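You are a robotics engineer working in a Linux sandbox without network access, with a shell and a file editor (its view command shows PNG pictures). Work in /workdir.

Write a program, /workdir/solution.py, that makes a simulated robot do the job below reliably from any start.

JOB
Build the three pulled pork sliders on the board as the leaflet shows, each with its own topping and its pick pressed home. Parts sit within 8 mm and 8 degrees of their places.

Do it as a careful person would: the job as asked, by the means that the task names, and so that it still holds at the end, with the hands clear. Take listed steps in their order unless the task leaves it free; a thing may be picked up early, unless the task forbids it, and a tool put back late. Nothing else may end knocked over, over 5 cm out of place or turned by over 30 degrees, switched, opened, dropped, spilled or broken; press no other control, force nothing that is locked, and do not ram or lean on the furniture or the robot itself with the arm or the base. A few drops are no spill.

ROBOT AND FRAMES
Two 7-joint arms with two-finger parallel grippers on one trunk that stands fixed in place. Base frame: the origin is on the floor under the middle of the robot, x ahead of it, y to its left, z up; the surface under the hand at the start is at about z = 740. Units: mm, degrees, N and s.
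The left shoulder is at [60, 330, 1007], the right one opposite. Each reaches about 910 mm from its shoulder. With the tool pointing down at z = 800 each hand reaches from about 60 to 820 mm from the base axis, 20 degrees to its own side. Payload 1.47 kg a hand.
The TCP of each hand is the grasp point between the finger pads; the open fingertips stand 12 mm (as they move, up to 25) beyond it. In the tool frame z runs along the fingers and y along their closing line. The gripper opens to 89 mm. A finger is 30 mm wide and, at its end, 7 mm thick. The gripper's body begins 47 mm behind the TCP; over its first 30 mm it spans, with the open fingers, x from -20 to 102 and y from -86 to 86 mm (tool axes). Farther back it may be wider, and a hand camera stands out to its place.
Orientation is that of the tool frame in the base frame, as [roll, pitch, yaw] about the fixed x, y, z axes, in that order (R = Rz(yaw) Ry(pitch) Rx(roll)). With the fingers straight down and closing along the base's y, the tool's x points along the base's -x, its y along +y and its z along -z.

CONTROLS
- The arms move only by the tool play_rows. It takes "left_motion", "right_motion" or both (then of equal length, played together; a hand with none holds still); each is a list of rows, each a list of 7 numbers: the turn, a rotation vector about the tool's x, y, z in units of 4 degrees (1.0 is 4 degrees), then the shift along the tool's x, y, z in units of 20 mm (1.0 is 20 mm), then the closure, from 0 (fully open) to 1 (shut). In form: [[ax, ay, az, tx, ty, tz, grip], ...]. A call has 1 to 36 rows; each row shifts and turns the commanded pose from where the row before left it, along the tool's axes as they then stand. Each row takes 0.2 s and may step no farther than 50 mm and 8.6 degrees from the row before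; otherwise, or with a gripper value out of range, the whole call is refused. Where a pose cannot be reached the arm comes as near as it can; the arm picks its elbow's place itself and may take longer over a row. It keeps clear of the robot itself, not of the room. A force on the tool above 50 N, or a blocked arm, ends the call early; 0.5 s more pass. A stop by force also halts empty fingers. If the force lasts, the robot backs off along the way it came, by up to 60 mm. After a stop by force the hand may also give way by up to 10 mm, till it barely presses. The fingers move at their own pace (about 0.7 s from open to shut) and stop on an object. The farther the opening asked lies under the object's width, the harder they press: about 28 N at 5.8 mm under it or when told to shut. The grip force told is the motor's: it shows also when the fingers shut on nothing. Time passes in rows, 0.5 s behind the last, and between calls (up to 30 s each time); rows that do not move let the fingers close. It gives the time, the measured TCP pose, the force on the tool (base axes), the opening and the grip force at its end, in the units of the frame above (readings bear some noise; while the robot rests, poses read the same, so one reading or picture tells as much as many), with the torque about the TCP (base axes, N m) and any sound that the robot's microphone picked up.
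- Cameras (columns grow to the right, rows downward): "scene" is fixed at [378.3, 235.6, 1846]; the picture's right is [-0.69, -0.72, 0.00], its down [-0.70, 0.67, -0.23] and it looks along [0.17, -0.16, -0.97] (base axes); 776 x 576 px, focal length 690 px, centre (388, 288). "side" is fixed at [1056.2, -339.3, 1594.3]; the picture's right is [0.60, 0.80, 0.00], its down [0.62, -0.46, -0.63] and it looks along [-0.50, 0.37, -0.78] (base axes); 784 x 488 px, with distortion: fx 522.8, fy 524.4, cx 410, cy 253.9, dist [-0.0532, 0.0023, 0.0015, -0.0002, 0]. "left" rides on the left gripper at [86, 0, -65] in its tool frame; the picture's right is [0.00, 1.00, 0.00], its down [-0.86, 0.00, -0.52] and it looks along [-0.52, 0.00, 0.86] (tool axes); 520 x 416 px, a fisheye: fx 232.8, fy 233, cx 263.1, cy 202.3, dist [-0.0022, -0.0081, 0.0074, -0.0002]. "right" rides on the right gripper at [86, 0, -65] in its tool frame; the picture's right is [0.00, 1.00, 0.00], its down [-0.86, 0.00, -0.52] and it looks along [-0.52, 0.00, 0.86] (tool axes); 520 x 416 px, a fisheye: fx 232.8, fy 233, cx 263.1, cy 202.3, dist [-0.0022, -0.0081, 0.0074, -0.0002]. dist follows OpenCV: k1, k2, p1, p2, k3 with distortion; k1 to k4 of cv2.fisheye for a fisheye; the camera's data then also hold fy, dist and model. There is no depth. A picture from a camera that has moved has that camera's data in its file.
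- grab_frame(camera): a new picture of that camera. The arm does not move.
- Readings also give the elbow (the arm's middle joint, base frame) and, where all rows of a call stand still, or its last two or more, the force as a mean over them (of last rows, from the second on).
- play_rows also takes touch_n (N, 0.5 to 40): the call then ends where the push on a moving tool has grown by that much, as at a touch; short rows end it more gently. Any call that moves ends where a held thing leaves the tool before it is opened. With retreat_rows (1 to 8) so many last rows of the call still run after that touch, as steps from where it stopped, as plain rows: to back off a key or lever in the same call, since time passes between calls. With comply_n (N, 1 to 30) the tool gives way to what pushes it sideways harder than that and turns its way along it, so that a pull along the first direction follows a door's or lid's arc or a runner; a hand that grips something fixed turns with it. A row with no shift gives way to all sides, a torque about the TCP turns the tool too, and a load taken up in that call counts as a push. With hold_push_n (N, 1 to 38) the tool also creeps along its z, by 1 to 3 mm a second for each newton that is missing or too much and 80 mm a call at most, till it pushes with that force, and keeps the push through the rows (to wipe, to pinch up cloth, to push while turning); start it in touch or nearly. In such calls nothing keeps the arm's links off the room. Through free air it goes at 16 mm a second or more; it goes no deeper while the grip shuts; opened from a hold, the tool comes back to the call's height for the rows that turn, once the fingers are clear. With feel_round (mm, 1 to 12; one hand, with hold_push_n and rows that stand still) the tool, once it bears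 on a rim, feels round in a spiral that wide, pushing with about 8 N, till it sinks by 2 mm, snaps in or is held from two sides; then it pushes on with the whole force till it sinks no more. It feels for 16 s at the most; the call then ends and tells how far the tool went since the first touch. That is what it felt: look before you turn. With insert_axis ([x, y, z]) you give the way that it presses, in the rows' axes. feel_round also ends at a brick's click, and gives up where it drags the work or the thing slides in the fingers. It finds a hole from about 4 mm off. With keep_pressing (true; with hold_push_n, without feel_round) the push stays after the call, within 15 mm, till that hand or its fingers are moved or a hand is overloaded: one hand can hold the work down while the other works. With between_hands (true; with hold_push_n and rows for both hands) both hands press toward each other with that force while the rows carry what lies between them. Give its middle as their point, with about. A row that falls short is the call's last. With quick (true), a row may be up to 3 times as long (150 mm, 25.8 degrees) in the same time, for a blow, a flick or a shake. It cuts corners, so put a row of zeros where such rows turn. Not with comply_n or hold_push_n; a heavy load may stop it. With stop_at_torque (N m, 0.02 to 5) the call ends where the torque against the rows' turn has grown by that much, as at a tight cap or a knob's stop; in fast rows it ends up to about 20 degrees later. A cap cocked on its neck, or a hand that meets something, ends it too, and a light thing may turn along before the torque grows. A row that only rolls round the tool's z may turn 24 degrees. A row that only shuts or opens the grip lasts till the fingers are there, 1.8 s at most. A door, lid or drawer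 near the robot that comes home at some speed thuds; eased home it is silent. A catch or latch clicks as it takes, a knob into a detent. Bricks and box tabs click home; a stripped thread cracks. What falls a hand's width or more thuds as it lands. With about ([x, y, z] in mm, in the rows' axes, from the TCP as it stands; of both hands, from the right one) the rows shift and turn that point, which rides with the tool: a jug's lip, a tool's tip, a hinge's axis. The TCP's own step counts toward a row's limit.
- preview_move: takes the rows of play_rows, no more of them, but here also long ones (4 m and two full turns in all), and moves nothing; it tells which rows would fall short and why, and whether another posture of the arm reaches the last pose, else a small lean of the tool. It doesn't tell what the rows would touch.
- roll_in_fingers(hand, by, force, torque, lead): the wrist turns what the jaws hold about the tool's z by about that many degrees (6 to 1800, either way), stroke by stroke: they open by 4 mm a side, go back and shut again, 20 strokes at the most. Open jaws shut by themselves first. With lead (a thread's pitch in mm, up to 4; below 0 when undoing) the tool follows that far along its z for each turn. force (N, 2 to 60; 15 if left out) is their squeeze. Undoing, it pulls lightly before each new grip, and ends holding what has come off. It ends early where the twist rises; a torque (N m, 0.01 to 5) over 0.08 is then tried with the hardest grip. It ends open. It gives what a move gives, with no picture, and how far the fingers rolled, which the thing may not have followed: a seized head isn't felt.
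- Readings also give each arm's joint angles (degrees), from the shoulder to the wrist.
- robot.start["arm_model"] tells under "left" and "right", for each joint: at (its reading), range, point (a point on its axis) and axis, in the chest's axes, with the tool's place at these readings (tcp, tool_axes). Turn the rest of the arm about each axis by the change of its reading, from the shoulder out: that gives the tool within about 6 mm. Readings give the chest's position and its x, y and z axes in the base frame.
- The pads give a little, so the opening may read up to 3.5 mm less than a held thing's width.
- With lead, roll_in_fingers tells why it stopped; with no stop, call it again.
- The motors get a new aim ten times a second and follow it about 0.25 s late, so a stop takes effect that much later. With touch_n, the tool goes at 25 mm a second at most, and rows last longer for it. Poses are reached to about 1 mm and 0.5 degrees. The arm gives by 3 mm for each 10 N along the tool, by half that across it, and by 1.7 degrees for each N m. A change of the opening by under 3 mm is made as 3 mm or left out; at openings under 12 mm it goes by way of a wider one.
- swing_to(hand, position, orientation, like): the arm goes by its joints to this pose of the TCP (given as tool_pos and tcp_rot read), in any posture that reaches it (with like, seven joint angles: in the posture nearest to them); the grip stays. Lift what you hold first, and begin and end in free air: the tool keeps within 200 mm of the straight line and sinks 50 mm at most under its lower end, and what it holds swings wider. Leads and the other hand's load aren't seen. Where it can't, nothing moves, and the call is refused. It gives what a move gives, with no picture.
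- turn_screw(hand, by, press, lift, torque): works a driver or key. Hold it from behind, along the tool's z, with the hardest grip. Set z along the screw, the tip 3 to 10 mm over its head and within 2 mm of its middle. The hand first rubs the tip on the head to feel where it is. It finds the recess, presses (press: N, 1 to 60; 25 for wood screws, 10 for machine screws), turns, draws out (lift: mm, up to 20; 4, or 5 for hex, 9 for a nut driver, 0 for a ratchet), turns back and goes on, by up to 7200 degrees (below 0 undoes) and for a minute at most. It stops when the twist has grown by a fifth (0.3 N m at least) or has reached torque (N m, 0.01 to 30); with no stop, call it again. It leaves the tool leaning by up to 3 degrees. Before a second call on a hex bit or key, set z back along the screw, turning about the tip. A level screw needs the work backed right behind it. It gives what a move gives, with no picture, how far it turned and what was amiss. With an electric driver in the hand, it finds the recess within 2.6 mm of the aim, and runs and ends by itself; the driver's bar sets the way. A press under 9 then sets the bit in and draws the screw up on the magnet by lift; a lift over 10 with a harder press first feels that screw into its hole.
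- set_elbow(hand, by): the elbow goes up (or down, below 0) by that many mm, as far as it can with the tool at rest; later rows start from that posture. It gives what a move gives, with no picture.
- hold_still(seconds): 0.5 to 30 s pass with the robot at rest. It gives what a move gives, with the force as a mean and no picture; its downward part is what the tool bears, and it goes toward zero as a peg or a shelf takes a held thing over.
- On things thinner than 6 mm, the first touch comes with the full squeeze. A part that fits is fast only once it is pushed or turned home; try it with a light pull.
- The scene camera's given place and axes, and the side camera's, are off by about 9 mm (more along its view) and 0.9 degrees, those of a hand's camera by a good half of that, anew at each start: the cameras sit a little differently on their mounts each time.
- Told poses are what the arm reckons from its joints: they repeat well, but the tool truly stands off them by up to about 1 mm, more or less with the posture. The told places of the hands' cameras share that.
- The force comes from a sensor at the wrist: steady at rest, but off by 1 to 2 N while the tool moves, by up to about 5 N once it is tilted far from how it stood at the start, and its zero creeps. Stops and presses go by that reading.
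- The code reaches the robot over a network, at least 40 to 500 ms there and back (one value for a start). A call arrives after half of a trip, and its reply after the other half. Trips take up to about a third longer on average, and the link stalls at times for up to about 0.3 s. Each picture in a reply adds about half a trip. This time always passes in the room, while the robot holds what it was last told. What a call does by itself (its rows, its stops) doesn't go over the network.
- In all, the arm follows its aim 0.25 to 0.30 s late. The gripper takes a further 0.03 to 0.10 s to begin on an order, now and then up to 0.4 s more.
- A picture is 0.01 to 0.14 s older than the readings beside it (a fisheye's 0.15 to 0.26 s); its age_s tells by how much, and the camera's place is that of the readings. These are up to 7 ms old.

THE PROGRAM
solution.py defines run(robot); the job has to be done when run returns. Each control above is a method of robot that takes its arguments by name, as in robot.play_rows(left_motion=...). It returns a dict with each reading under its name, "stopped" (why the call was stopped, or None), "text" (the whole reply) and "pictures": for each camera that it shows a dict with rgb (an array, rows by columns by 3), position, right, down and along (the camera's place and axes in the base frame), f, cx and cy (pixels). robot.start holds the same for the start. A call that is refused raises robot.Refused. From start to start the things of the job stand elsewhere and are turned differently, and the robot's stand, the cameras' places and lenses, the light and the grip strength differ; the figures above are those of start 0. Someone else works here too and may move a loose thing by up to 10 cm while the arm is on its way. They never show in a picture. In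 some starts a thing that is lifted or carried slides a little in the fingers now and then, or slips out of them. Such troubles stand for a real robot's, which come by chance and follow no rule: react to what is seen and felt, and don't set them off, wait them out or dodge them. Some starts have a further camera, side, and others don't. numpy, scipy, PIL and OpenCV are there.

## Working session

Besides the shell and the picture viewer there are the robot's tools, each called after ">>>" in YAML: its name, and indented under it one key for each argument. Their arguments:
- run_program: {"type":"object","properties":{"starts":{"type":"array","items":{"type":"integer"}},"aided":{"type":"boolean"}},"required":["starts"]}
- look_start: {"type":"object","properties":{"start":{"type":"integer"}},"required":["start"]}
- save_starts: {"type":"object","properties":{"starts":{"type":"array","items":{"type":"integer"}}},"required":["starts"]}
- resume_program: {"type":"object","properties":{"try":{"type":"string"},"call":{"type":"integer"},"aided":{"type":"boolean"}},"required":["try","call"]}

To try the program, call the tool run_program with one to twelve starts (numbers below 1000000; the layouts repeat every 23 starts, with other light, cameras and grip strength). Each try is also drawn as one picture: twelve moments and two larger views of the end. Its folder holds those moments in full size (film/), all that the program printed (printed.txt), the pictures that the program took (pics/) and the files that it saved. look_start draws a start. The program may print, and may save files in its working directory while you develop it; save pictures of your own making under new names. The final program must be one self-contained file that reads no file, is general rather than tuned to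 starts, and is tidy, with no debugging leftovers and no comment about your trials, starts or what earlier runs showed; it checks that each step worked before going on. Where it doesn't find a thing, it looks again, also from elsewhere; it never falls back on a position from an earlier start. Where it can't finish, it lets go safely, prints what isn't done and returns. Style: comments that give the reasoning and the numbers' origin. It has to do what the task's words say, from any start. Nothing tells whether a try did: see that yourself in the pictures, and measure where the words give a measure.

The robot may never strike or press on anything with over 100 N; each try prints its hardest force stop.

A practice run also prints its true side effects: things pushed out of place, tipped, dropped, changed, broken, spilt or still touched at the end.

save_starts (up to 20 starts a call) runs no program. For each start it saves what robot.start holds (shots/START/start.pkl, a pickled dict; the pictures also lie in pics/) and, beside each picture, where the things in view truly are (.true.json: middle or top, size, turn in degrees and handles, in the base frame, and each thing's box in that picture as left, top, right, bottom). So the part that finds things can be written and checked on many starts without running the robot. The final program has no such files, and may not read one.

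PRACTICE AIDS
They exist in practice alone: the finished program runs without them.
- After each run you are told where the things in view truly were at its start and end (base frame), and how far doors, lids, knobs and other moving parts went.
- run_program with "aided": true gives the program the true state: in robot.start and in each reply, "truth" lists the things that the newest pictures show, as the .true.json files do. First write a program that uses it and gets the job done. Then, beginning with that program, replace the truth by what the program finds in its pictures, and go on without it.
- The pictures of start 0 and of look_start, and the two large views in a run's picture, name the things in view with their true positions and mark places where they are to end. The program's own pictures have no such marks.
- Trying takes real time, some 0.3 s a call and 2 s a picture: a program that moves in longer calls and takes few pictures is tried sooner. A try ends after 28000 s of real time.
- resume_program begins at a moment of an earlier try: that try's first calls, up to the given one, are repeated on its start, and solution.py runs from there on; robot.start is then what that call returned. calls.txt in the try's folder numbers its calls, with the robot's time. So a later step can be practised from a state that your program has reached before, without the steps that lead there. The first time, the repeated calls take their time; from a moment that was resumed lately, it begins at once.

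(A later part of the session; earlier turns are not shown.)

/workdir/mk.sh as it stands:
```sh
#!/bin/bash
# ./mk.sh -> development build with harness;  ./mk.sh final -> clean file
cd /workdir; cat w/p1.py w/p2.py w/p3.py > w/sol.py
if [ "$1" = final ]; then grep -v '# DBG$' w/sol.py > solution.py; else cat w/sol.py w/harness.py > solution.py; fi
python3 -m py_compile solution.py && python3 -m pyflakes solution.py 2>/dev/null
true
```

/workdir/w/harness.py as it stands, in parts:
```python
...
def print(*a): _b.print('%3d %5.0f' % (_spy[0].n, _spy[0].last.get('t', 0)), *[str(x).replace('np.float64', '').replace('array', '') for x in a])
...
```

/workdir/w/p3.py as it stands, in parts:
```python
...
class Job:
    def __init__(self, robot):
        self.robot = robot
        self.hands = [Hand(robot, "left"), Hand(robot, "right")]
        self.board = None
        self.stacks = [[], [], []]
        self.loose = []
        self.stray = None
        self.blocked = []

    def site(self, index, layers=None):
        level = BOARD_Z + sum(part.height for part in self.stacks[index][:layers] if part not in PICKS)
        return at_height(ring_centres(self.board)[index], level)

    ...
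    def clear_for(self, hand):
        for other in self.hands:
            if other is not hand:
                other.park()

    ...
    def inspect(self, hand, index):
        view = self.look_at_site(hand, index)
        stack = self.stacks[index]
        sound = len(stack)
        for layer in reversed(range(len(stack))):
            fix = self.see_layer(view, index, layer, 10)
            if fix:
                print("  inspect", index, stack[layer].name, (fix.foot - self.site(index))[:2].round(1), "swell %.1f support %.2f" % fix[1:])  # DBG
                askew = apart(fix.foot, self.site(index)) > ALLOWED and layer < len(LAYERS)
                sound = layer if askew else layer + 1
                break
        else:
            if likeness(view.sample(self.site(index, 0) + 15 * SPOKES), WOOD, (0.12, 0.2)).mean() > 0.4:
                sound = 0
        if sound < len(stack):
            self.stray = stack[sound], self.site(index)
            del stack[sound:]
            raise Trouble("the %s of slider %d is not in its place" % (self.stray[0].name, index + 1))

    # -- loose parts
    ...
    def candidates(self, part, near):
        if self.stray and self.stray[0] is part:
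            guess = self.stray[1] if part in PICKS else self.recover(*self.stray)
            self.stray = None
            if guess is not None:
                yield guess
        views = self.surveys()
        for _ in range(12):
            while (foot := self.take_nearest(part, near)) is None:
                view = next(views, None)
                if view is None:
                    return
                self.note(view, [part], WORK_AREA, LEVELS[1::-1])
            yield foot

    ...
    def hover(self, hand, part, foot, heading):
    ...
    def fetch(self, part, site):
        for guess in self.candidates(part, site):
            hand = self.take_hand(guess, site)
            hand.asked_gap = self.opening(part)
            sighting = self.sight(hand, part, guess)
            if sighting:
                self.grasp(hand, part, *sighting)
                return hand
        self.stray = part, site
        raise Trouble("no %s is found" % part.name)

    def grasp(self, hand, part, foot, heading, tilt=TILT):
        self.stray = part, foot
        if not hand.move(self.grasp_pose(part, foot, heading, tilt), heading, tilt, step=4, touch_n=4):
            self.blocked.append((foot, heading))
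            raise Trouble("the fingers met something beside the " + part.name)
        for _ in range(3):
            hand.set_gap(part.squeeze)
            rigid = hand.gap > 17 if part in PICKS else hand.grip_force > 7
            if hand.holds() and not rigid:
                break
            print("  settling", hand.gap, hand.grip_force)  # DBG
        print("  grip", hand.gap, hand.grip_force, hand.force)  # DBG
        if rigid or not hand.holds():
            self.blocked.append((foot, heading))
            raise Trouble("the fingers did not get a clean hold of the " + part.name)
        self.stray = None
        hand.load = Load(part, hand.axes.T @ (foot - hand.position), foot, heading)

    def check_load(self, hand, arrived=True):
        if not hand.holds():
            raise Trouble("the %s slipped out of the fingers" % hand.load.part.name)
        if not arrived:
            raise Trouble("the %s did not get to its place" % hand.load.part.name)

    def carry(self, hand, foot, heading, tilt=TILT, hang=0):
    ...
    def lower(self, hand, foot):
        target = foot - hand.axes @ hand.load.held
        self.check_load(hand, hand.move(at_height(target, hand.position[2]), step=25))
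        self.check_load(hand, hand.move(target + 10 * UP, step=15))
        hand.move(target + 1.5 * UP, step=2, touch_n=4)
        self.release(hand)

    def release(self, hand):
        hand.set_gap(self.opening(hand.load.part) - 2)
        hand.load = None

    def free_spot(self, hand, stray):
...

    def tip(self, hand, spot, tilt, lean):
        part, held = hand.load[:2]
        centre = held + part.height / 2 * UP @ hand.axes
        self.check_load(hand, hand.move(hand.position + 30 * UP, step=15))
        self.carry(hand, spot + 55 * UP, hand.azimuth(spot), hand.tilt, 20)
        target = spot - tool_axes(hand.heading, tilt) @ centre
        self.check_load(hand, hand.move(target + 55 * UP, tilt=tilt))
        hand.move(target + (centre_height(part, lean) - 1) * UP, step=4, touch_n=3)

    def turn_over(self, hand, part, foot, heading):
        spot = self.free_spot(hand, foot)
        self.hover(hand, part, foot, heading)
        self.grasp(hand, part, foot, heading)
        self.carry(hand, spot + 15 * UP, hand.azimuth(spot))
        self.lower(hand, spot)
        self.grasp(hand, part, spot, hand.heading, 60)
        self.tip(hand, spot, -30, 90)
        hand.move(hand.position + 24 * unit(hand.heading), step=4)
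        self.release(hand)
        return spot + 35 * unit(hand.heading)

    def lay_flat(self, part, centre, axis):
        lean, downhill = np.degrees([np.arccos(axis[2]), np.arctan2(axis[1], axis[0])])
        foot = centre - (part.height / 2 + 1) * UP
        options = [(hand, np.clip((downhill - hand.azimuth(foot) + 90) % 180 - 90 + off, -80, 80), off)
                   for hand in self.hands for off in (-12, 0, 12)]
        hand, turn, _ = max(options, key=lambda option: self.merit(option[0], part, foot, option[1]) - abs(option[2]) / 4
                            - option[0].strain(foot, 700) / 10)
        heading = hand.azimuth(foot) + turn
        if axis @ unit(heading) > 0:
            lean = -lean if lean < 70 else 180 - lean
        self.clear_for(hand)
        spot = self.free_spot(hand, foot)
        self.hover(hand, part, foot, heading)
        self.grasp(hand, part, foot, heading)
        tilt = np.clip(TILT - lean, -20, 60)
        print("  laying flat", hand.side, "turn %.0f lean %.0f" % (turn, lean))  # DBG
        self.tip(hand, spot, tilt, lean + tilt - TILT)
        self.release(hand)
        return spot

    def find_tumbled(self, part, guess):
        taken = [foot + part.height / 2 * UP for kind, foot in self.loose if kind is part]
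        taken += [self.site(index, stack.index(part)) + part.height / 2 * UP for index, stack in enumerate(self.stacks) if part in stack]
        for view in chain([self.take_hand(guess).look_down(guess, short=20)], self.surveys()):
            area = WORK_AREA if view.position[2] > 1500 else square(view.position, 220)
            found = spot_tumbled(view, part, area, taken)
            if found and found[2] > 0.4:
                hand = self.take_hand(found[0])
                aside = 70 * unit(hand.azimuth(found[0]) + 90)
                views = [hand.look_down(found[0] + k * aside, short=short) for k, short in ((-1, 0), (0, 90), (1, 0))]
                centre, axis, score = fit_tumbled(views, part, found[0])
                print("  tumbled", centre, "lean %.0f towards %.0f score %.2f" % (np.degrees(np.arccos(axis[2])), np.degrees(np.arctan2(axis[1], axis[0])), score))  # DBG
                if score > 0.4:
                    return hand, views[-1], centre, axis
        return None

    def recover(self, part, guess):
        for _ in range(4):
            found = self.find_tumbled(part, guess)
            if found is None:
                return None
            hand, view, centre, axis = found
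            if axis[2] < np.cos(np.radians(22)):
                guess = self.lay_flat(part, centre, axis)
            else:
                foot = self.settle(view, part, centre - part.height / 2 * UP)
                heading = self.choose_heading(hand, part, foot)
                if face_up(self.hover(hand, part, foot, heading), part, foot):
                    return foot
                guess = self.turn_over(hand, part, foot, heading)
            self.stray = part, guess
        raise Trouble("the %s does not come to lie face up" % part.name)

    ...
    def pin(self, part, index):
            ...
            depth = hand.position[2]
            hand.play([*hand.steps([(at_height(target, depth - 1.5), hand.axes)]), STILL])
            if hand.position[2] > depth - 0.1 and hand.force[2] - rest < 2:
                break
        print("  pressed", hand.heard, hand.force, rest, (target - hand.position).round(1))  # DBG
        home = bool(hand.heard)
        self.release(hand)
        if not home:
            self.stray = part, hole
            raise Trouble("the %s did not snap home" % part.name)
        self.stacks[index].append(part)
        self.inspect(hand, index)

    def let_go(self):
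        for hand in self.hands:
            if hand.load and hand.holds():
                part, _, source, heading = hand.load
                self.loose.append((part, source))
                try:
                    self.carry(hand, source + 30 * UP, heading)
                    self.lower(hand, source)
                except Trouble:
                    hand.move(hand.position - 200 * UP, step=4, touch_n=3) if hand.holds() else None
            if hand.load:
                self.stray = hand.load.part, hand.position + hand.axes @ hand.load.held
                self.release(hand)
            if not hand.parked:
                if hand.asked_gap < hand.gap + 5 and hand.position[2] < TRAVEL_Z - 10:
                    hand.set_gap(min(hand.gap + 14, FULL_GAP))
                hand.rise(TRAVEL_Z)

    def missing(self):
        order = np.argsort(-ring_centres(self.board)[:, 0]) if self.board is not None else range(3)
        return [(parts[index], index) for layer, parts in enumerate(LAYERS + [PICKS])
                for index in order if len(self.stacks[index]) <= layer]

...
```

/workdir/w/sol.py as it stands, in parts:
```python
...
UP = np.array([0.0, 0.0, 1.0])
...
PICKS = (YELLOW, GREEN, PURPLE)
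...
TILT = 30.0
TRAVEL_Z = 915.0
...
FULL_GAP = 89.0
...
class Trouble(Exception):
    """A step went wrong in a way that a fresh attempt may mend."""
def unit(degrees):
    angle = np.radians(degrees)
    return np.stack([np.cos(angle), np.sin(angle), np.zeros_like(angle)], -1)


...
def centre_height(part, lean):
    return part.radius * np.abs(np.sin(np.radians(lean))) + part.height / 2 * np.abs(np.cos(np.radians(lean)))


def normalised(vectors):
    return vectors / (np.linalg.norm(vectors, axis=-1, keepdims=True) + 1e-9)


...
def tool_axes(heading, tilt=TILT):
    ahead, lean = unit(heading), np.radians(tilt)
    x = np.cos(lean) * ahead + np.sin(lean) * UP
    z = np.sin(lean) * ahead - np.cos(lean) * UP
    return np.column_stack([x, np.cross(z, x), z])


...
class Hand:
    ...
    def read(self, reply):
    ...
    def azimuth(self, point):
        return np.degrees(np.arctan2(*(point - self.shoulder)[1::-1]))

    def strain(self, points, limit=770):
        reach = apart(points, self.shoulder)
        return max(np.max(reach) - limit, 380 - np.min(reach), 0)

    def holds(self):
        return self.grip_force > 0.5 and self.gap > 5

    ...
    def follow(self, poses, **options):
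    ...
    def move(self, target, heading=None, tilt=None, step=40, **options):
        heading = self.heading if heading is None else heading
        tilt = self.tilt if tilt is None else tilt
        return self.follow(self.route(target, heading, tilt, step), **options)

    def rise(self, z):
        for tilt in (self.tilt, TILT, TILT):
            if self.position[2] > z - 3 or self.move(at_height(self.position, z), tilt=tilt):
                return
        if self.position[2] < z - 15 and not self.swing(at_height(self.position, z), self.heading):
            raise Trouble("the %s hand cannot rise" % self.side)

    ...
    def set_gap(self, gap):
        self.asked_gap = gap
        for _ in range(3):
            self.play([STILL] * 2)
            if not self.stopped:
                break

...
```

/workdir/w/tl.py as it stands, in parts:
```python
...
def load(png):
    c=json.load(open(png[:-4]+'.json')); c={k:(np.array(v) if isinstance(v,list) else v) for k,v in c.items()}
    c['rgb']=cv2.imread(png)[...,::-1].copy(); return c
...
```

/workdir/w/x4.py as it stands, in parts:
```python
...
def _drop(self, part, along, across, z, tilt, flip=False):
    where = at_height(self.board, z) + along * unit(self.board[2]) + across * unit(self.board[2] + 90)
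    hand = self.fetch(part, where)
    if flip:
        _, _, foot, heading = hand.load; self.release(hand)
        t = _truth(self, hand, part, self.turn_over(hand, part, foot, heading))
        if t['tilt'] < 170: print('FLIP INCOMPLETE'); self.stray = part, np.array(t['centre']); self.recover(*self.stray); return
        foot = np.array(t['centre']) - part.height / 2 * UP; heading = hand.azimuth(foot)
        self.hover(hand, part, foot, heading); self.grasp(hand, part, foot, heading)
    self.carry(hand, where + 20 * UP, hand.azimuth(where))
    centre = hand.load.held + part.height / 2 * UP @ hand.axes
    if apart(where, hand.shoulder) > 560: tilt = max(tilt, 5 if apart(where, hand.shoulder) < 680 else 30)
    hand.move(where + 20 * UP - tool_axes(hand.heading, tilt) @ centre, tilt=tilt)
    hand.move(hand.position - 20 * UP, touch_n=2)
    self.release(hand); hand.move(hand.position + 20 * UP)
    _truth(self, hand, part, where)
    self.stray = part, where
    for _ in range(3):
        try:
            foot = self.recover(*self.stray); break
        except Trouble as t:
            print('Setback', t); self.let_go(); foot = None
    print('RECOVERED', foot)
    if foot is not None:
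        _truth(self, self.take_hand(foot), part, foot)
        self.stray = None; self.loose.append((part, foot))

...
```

```bash
cd /workdir && python3 - <<'E'
p=open('w/p3.py').read()
p=p.replace("""        hand.move(hand.position + 24 * unit(hand.heading), step=4)
""","""        hand.follow([(hand.position + run * unit(hand.heading) - press * UP, hand.axes)
                     for run, press in np.linspace((0, 2), (28, 4), 8)])
""")
p=p.replace("hand.move(target + (centre_height(part, lean) - 1) * UP, step=4, touch_n=3)","hand.move(target + (centre_height(part, lean) - 0.5) * UP, step=4, touch_n=3)")
a=p.index("    def lay_flat("); b=p.index("    def find_tumbled(")
p=p[:a]+'''    def lay_flat(self, part, centre, axis):
        downhill = np.degrees(np.arctan2(axis[1], axis[0]))
        options = []
        for hand in self.hands:
            for skew in (0, -15, 15, -30, 30, -45, 45):
                turn = (downhill + skew - hand.azimuth(centre) + 90) % 180 - 90
                closing = unit(hand.azimuth(centre) + turn + 90)
                slant = closing @ axis
                sag = part.radius * abs(normalised(closing - slant * axis)[2])
                foot = centre - (sag + part.height / 2 + 1) * UP
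                narrowing = max(2 * part.radius - 2 * centre_height(part, np.degrees(np.arccos(slant))), 0)
                merit = self.merit(hand, part, foot, turn) - abs(skew) / 6 - max(abs(turn) - 70, 0) / 2 - hand.strain(foot, 700) / 10
                options.append((merit, hand, foot, hand.azimuth(foot) + turn, narrowing))
        _, hand, foot, heading, narrowing = max(options, key=lambda option: option[0])
        lean = np.degrees(np.arctan2(-axis @ unit(heading), axis[2]))
        lean += 180 * (lean < -70)
        tilt = np.clip(TILT - lean, -20, 60)
        self.clear_for(hand)
        spot = self.free_spot(hand, foot)
        self.hover(hand, part, foot, heading)
        self.grasp(hand, part, foot, heading, narrowing=narrowing)
        print("  laying flat", hand.side, "turn %.0f skew %.0f lean %.0f merit %.1f" % (heading - hand.azimuth(foot), (heading - downhill + 90) % 180 - 90, lean, _))  # DBG
        self.tip(hand, centre, spot, tilt, lean + tilt - TILT)
        self.release(hand)
        return spot

'''+p[b:]
p=p.replace('''    def tip(self, hand, spot, tilt, lean):
        part, held = hand.load[:2]
        centre = held + part.height / 2 * UP @ hand.axes
''','''    def tip(self, hand, centre, spot, tilt, lean):
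        part, held = hand.load.part, (centre - hand.position) @ hand.axes
''').replace("target = spot - tool_axes(hand.heading, tilt) @ centre","target = spot - tool_axes(hand.heading, tilt) @ held")
p=p.replace("self.tip(hand, spot, -30, 90)","self.tip(hand, spot + part.height / 2 * UP, spot, -30, 90)")
p=p.replace("def grasp(self, hand, part, foot, heading, tilt=TILT):","def grasp(self, hand, part, foot, heading, tilt=TILT, narrowing=0):").replace("hand.set_gap(part.squeeze)","hand.set_gap(part.squeeze - narrowing)")
# a part that is put back is looked at afresh, like a fallen one
p=p.replace('''                self.loose.append((part, source))
''','')
open('w/p3.py','w').write(p)
E
grep -n "def let_go" -A22 w/p3.py
```

```text
469:    def let_go(self):
470-        for hand in self.hands:
471-            if hand.load and hand.holds():
472-                part, _, source, heading = hand.load
473-                try:
474-                    self.carry(hand, source + 30 * UP, heading)
475-                    self.lower(hand, source)
476-                except Trouble:
477-                    hand.move(hand.position - 200 * UP, step=4, touch_n=3) if hand.holds() else None
478-            if hand.load:
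479-                self.stray = hand.load.part, hand.position + hand.axes @ hand.load.held
480-                self.release(hand)
481-            if not hand.parked:
482-                if hand.asked_gap < hand.gap + 5 and hand.position[2] < TRAVEL_Z - 10:
483-                    hand.set_gap(min(hand.gap + 14, FULL_GAP))
484-                hand.rise(TRAVEL_Z)
485-
486-    def missing(self):
487-        order = np.argsort(-ring_centres(self.board)[:, 0]) if self.board is not None else range(3)
488-        return [(parts[index], index) for layer, parts in enumerate(LAYERS + [PICKS])
489-                for index in order if len(self.stacks[index]) <= layer]
490-
491-    def inspect_all(self):
```

```bash
cd /workdir && python3 - <<'E'
p=open('w/p3.py').read()
p=p.replace("self.stray = None\n        self.blocked","self.strays = {}\n        self.blocked")
p=p.replace('''            self.stray = stack[sound], self.site(index)
            del stack[sound:]
            raise Trouble("the %s of slider %d is not in its place" % (self.stray[0].name, index + 1))
''','''            astray = stack[sound:]
            self.strays.update((part, self.site(index)) for part in astray)
            del stack[sound:]
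            raise Trouble("the %s of slider %d is not in its place" % (astray[0].name, index + 1))
''')
p=p.replace('''        if self.stray and self.stray[0] is part:
            guess = self.stray[1] if part in PICKS else self.recover(*self.stray)
            self.stray = None
''','''        if part in self.strays:
            guess = self.strays[part] if part in PICKS else self.recover(part)
            del self.strays[part]
''')
p=p.replace("        self.stray = part, site\n","        self.strays[part] = site\n")
p=p.replace('''        self.stray = part, foot
        if not hand.move(self.grasp_pose''','''        if not hand.move(self.grasp_pose''')
p=p.replace('''            self.blocked.append((foot, heading))
            raise Trouble("the fingers met something beside the " + part.name)
''','''            self.give_up_grasp(part, foot, heading, "met something beside")
''').replace('''            self.blocked.append((foot, heading))
            raise Trouble("the fingers did not get a clean hold of the " + part.name)
        self.stray = None
''','''            self.give_up_grasp(part, foot, heading, "got no clean hold of")
''').replace('''    def check_load(''','''    def give_up_grasp(self, part, foot, heading, why):
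        self.blocked.append((foot, heading))
        self.strays[part] = foot
        raise Trouble("the fingers %s the %s" % (why, part.name))

    def check_load(''')
p=p.replace('''    def recover(self, part, guess):
        for _ in range(4):
            found = self.find_tumbled(part, guess)''','''    def recover(self, part):
        for _ in range(4):
            found = self.find_tumbled(part, self.strays[part])''').replace("guess = self.lay_flat(part, centre, axis)","self.strays[part] = self.lay_flat(part, centre, axis)").replace('''                guess = self.turn_over(hand, part, foot, heading)
            self.stray = part, guess
''','''                self.strays[part] = self.turn_over(hand, part, foot, heading)
''')
p=p.replace("            self.stray = part, hole\n","            self.strays[part] = hole\n")
a=p.index("    def let_go("); b=p.index("    def missing(")
p=p[:a]+'''    def put_back(self, hand):
        part, _, source, heading = hand.load
        self.strays[part] = source
        try:
            self.carry(hand, source + 30 * UP, heading)
            self.lower(hand, source)
        except Trouble:
            if hand.holds():
                hand.move(hand.position - 200 * UP, step=4, touch_n=3)

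    def let_go(self):
        for hand in self.hands:
            if hand.load and hand.holds():
                self.put_back(hand)
            if hand.load:
                self.strays[hand.load.part] = hand.position + hand.axes @ hand.load.held
                self.release(hand)
            if not hand.parked:
                if hand.asked_gap < hand.gap + 5 and hand.position[2] < TRAVEL_Z - 10:
                    hand.set_gap(min(hand.gap + 14, FULL_GAP))
                hand.rise(TRAVEL_Z)

'''+p[b:]
open('w/p3.py','w').write(p)
p=open('w/x4.py').read()
p=p.replace("self.stray = part, np.array(t['centre']); self.recover(*self.stray)","self.strays[part] = np.array(t['centre'])").replace("self.stray = part, where","self.strays[part] = where").replace("self.recover(*self.stray)","self.recover(part)").replace("self.stray = None;","del self.strays[part];")
open('w/x4.py','w').write(p)
E
grep -n "self.stray\b" w/p3.py; (cat w/x4.py; echo "CASES = [(COLESLAW, 44, 66, 775, 30, 1), (PICKLE, 44, 0, 815, -10), (ONION, -44, -70, 790, 60, 1), (COLESLAW, -44, 8, 815, 60), (PICKLE, 0, -66, 810, 0, 1), (ONION, 44, 10, 815, 30)]") > w/x.py; python3 w/res.py 015_start17 133 w/x.py
```

```text
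(no output)
```

>>> resume_program:
  try: "015_start17"
  call: 133
  aided: true

```text
start 17: the program ran to its end; ended at 914 s after 433 calls; force stops 0; side effects: none; picture: runs/030_start17/film.png
truly, at the start (base frame, mm): slider board middle [519.0, 100.0, 749.0], turned 68.0 degrees; bun bottom middle [670.0, 530.0, 752.0], turned -107.0 degrees; pulled pork portion middle [767.0, -88.0, 753.0], turned -101.0 degrees; coleslaw portion middle [558.0, -207.0, 749.0], turned -81.0 degrees; bun top middle [760.0, 502.0, 757.0], turned -107.0 degrees; bun bottom middle [645.0, 449.0, 752.0], turned -107.0 degrees; pulled pork portion middle [751.0, -171.0, 753.0], turned -101.0 degrees; pickle slice middle [570.0, -284.0, 749.0], turned -81.0 degrees; bun top middle [734.0, 421.0, 757.0], turned -107.0 degrees; bun bottom middle [620.0, 368.0, 752.0], turned -107.0 degrees; pulled pork portion middle [735.0, -255.0, 753.0], turned -101.0 degrees; onion slice middle [545.0, -130.0, 749.0], turned -81.0 degrees; bun top middle [709.0, 340.0, 757.0], turned -107.0 degrees; yellow pick middle [742.0, 154.0, 777.0], turned -74.0 degrees; green pick middle [754.0, 111.0, 777.0], turned -74.0 degrees; purple pick middle [729.0, 197.0, 777.0], turned -74.0 degrees
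truly, at the end (base frame, mm): slider board middle [519.0, 100.0, 749.0], turned 68.0 degrees; bun bottom middle [483.0, 13.0, 766.0], turned -160.0 degrees; pulled pork portion middle [553.0, 182.0, 783.0], turned -74.0 degrees; coleslaw portion middle [402.0, -130.0, 745.0], turned 149.0 degrees; bun top middle [760.0, 502.0, 757.0], turned -107.0 degrees; bun bottom middle [521.0, 98.0, 766.0], turned -144.0 degrees; pulled pork portion middle [522.0, 99.0, 783.0], turned -68.0 degrees; pickle slice middle [403.0, 143.0, 745.0], turned 76.0 degrees; bun top middle [735.0, 421.0, 757.0], turned -107.0 degrees; bun bottom middle [552.0, 182.0, 766.0], turned -129.0 degrees; pulled pork portion middle [482.0, 12.0, 783.0], turned -63.0 degrees; onion slice middle [433.0, 197.0, 745.0], turned -35.0 degrees; bun top middle [709.0, 340.0, 757.0], turned -107.0 degrees; yellow pick middle [742.0, 154.0, 777.0], turned -74.0 degrees; green pick middle [754.0, 111.0, 777.0], turned -74.0 degrees; purple pick middle [729.0, 197.0, 777.0], turned -74.0 degrees
                                                                                                                                                                                                                                                                                                                                                                                                                                                                                                                                                                                                                                                                                                                                                                                                                                                                                                                                                                                                                                                                                                                                                                                                                                                                                                                                                                             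                                                                                                                                                                                                                                                                                                                                                                                                                                                                                                                                                                                                                                                                                                                                                                                                                                                                                                                                                                                                                                                                                                                                                                                                                     .
```

```bash
cd /workdir && cut -c1-150 runs/030_start17/printed.txt | grep -v -E '~|found|free spot|grip' | head -90
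```

```text
134   211 CASE coleslaw (44, 66, 775, 30, 1)
166   265 TRUTH [([565.0, -401.0, 745.0], 180)]
179   285 TRUTH [([563.0, 34.0, 759.0], 142)]
190   303   tumbled [562.5  34.  758.1] lean 40 towards -24 score 0.66
197   316   laying flat left turn 7 skew 0 lean -40 merit 5.8
211   337   tumbled [ 354.8 -108.3  745.8] lean 6 towards -101 score 0.69
214   341   grain 0.015
233   374    >> stopped in row 9 (left hand): the force on the tool changed by as much as w (48.0, 4.6, [368.0, -127.5, 774.7])
236   379    >> left hand out of reach, approached as far as the arm can: row 4 (row 4: the
236   379   short [ -0.8   0.9 -35. ] 0.0 [ 51.6  66.8  17.8  27.5 -14.2 116.8   4.4]
245   390   tumbled [ 381.3 -148.2  746.1] lean 7 towards 16 score 0.64
248   393   grain 0.038
248   393 RECOVERED [ 381.3 -148.2  740. ]
251   396 TRUTH [([381.0, -148.0, 745.0], 0)]
251   396 CASE pickle (44, 0, 815, -10)
267   424 TRUTH [([484.0, 79.0, 781.0], 116)]
276   436   tumbled [484.5  78.4 781.4] lean 64 towards -170 score 0.69
284   452   laying flat right turn -19 skew 15 lean 64 merit -5.6
288   461    >> stopped in row 13 (right hand): the force on the tool changed by as much as (39.6, 4.6, [365.7, 122.7, 768.0])
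298   471   tumbled [357.8 110.5 743.8] lean 2 towards 56 score 0.55
320   510    >> stopped in row 9 (right hand): the force on the tool changed by as much as  (40.0, 4.4, [368.9, 126.8, 774.7])
323   515    >> right hand out of reach, approached as far as the arm can: row 4 (row 4: th
323   515   short [ -1.1  -1.5 -24.2] 0.2 [ 52.5  69.1  18.9  21.3 -15.8 120.4   3.6]
332   524   tumbled [383.8 146.3 747.2] lean 10 towards 67 score 0.53
335   528 RECOVERED [383.8 146.3 740. ]
338   531 TRUTH [([383.0, 146.0, 745.0], 0)]
338   531 CASE onion (-44, -70, 790, 60, 1)
365   576    >> stopped in row 9 (right hand): the force on the tool changed by as much as  (47.2, 3.5, [517.1, -395.1, 777.3])
370   584 TRUTH [([529.0, -397.0, 745.0], 180)]
383   606 TRUTH [([435.0, 194.0, 745.0], 180)]
412   661   tumbled [433.5 193.4 754.4] lean 29 towards 33 score 0.46
420   677   settling 45.6 0.1
421   678   settling 45.6 0.1
422   680   settling 45.6 0.0
422   680 Setback the fingers got no clean hold of the onion
433   698   tumbled [433.3 193.8 755.4] lean 32 towards 38 score 0.45
443   716   laying flat right turn -1 skew 15 lean -31 merit 3.5
444   717 Setback the onion slipped out of the fingers
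456   738   tumbled [431.8 194.8 754.5] lean 29 towards 24 score 0.45
465   751   laying flat left turn 29 skew -15 lean -28 merit 2.5
466   752    >> stopped in row 3 (left hand): the held thing left the tool; the commanded p (45.2, 0.0, [430.8, 194.8, 804.3])
466   752 Setback the onion slipped out of the fingers
469   756 RECOVERED None
469   756 CASE coleslaw (-44, 8, 815, 60)
477   768    >> stopped in row 5 (left hand): the held thing left the tool; the commanded p (45.2, 0.0, [434.7, -87.0, 800.0])
477   768 CASE FAILED the coleslaw slipped out of the fingers
480   772 CASE pickle (0, -66, 810, 0, 1)
508   825    >> stopped in row 9 (right hand): the force on the tool changed by as much as  (39.6, 4.5, [335.3, 77.1, 778.0])
513   833 TRUTH [([343.0, 91.0, 745.0], 180)]
526   852 TRUTH [([403.0, 143.0, 745.0], 0)]
535   867   tumbled [403.5 143.8 746.2] lean 8 towards 20 score 0.60
540   874 RECOVERED [403.5 143.8 740. ]
543   877 TRUTH [([403.0, 143.0, 745.0], 0)]
543   877 CASE onion (44, 10, 815, 30)
551   885   tumbled [432.4 195.5 754.6] lean 29 towards 29 score 0.44
561   903   laying flat right turn 4 skew 30 lean -26 merit 0.9
562   904    >> stopped in row 3 (right hand): the held thing left the tool; the commanded  (45.2, 0.0, [430.1, 194.4, 802.7])
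562   904 CASE FAILED the onion slipped out of the fingers
565   908 Stopped because end.
565   908 Not done: coleslaw on slider 1, pickle on slider 2, onion on slider 3, bun top on slider 1, bun top on slider 2, bun top on slider 3, yellow
566   914 mounts [[1.5, -5.21, -15.11, 0.07, -0.01, 0.75], [-5.65, 4.38, 1.98, -0.73, -0.16, 0.24]]
                                                                                                                                                      
```

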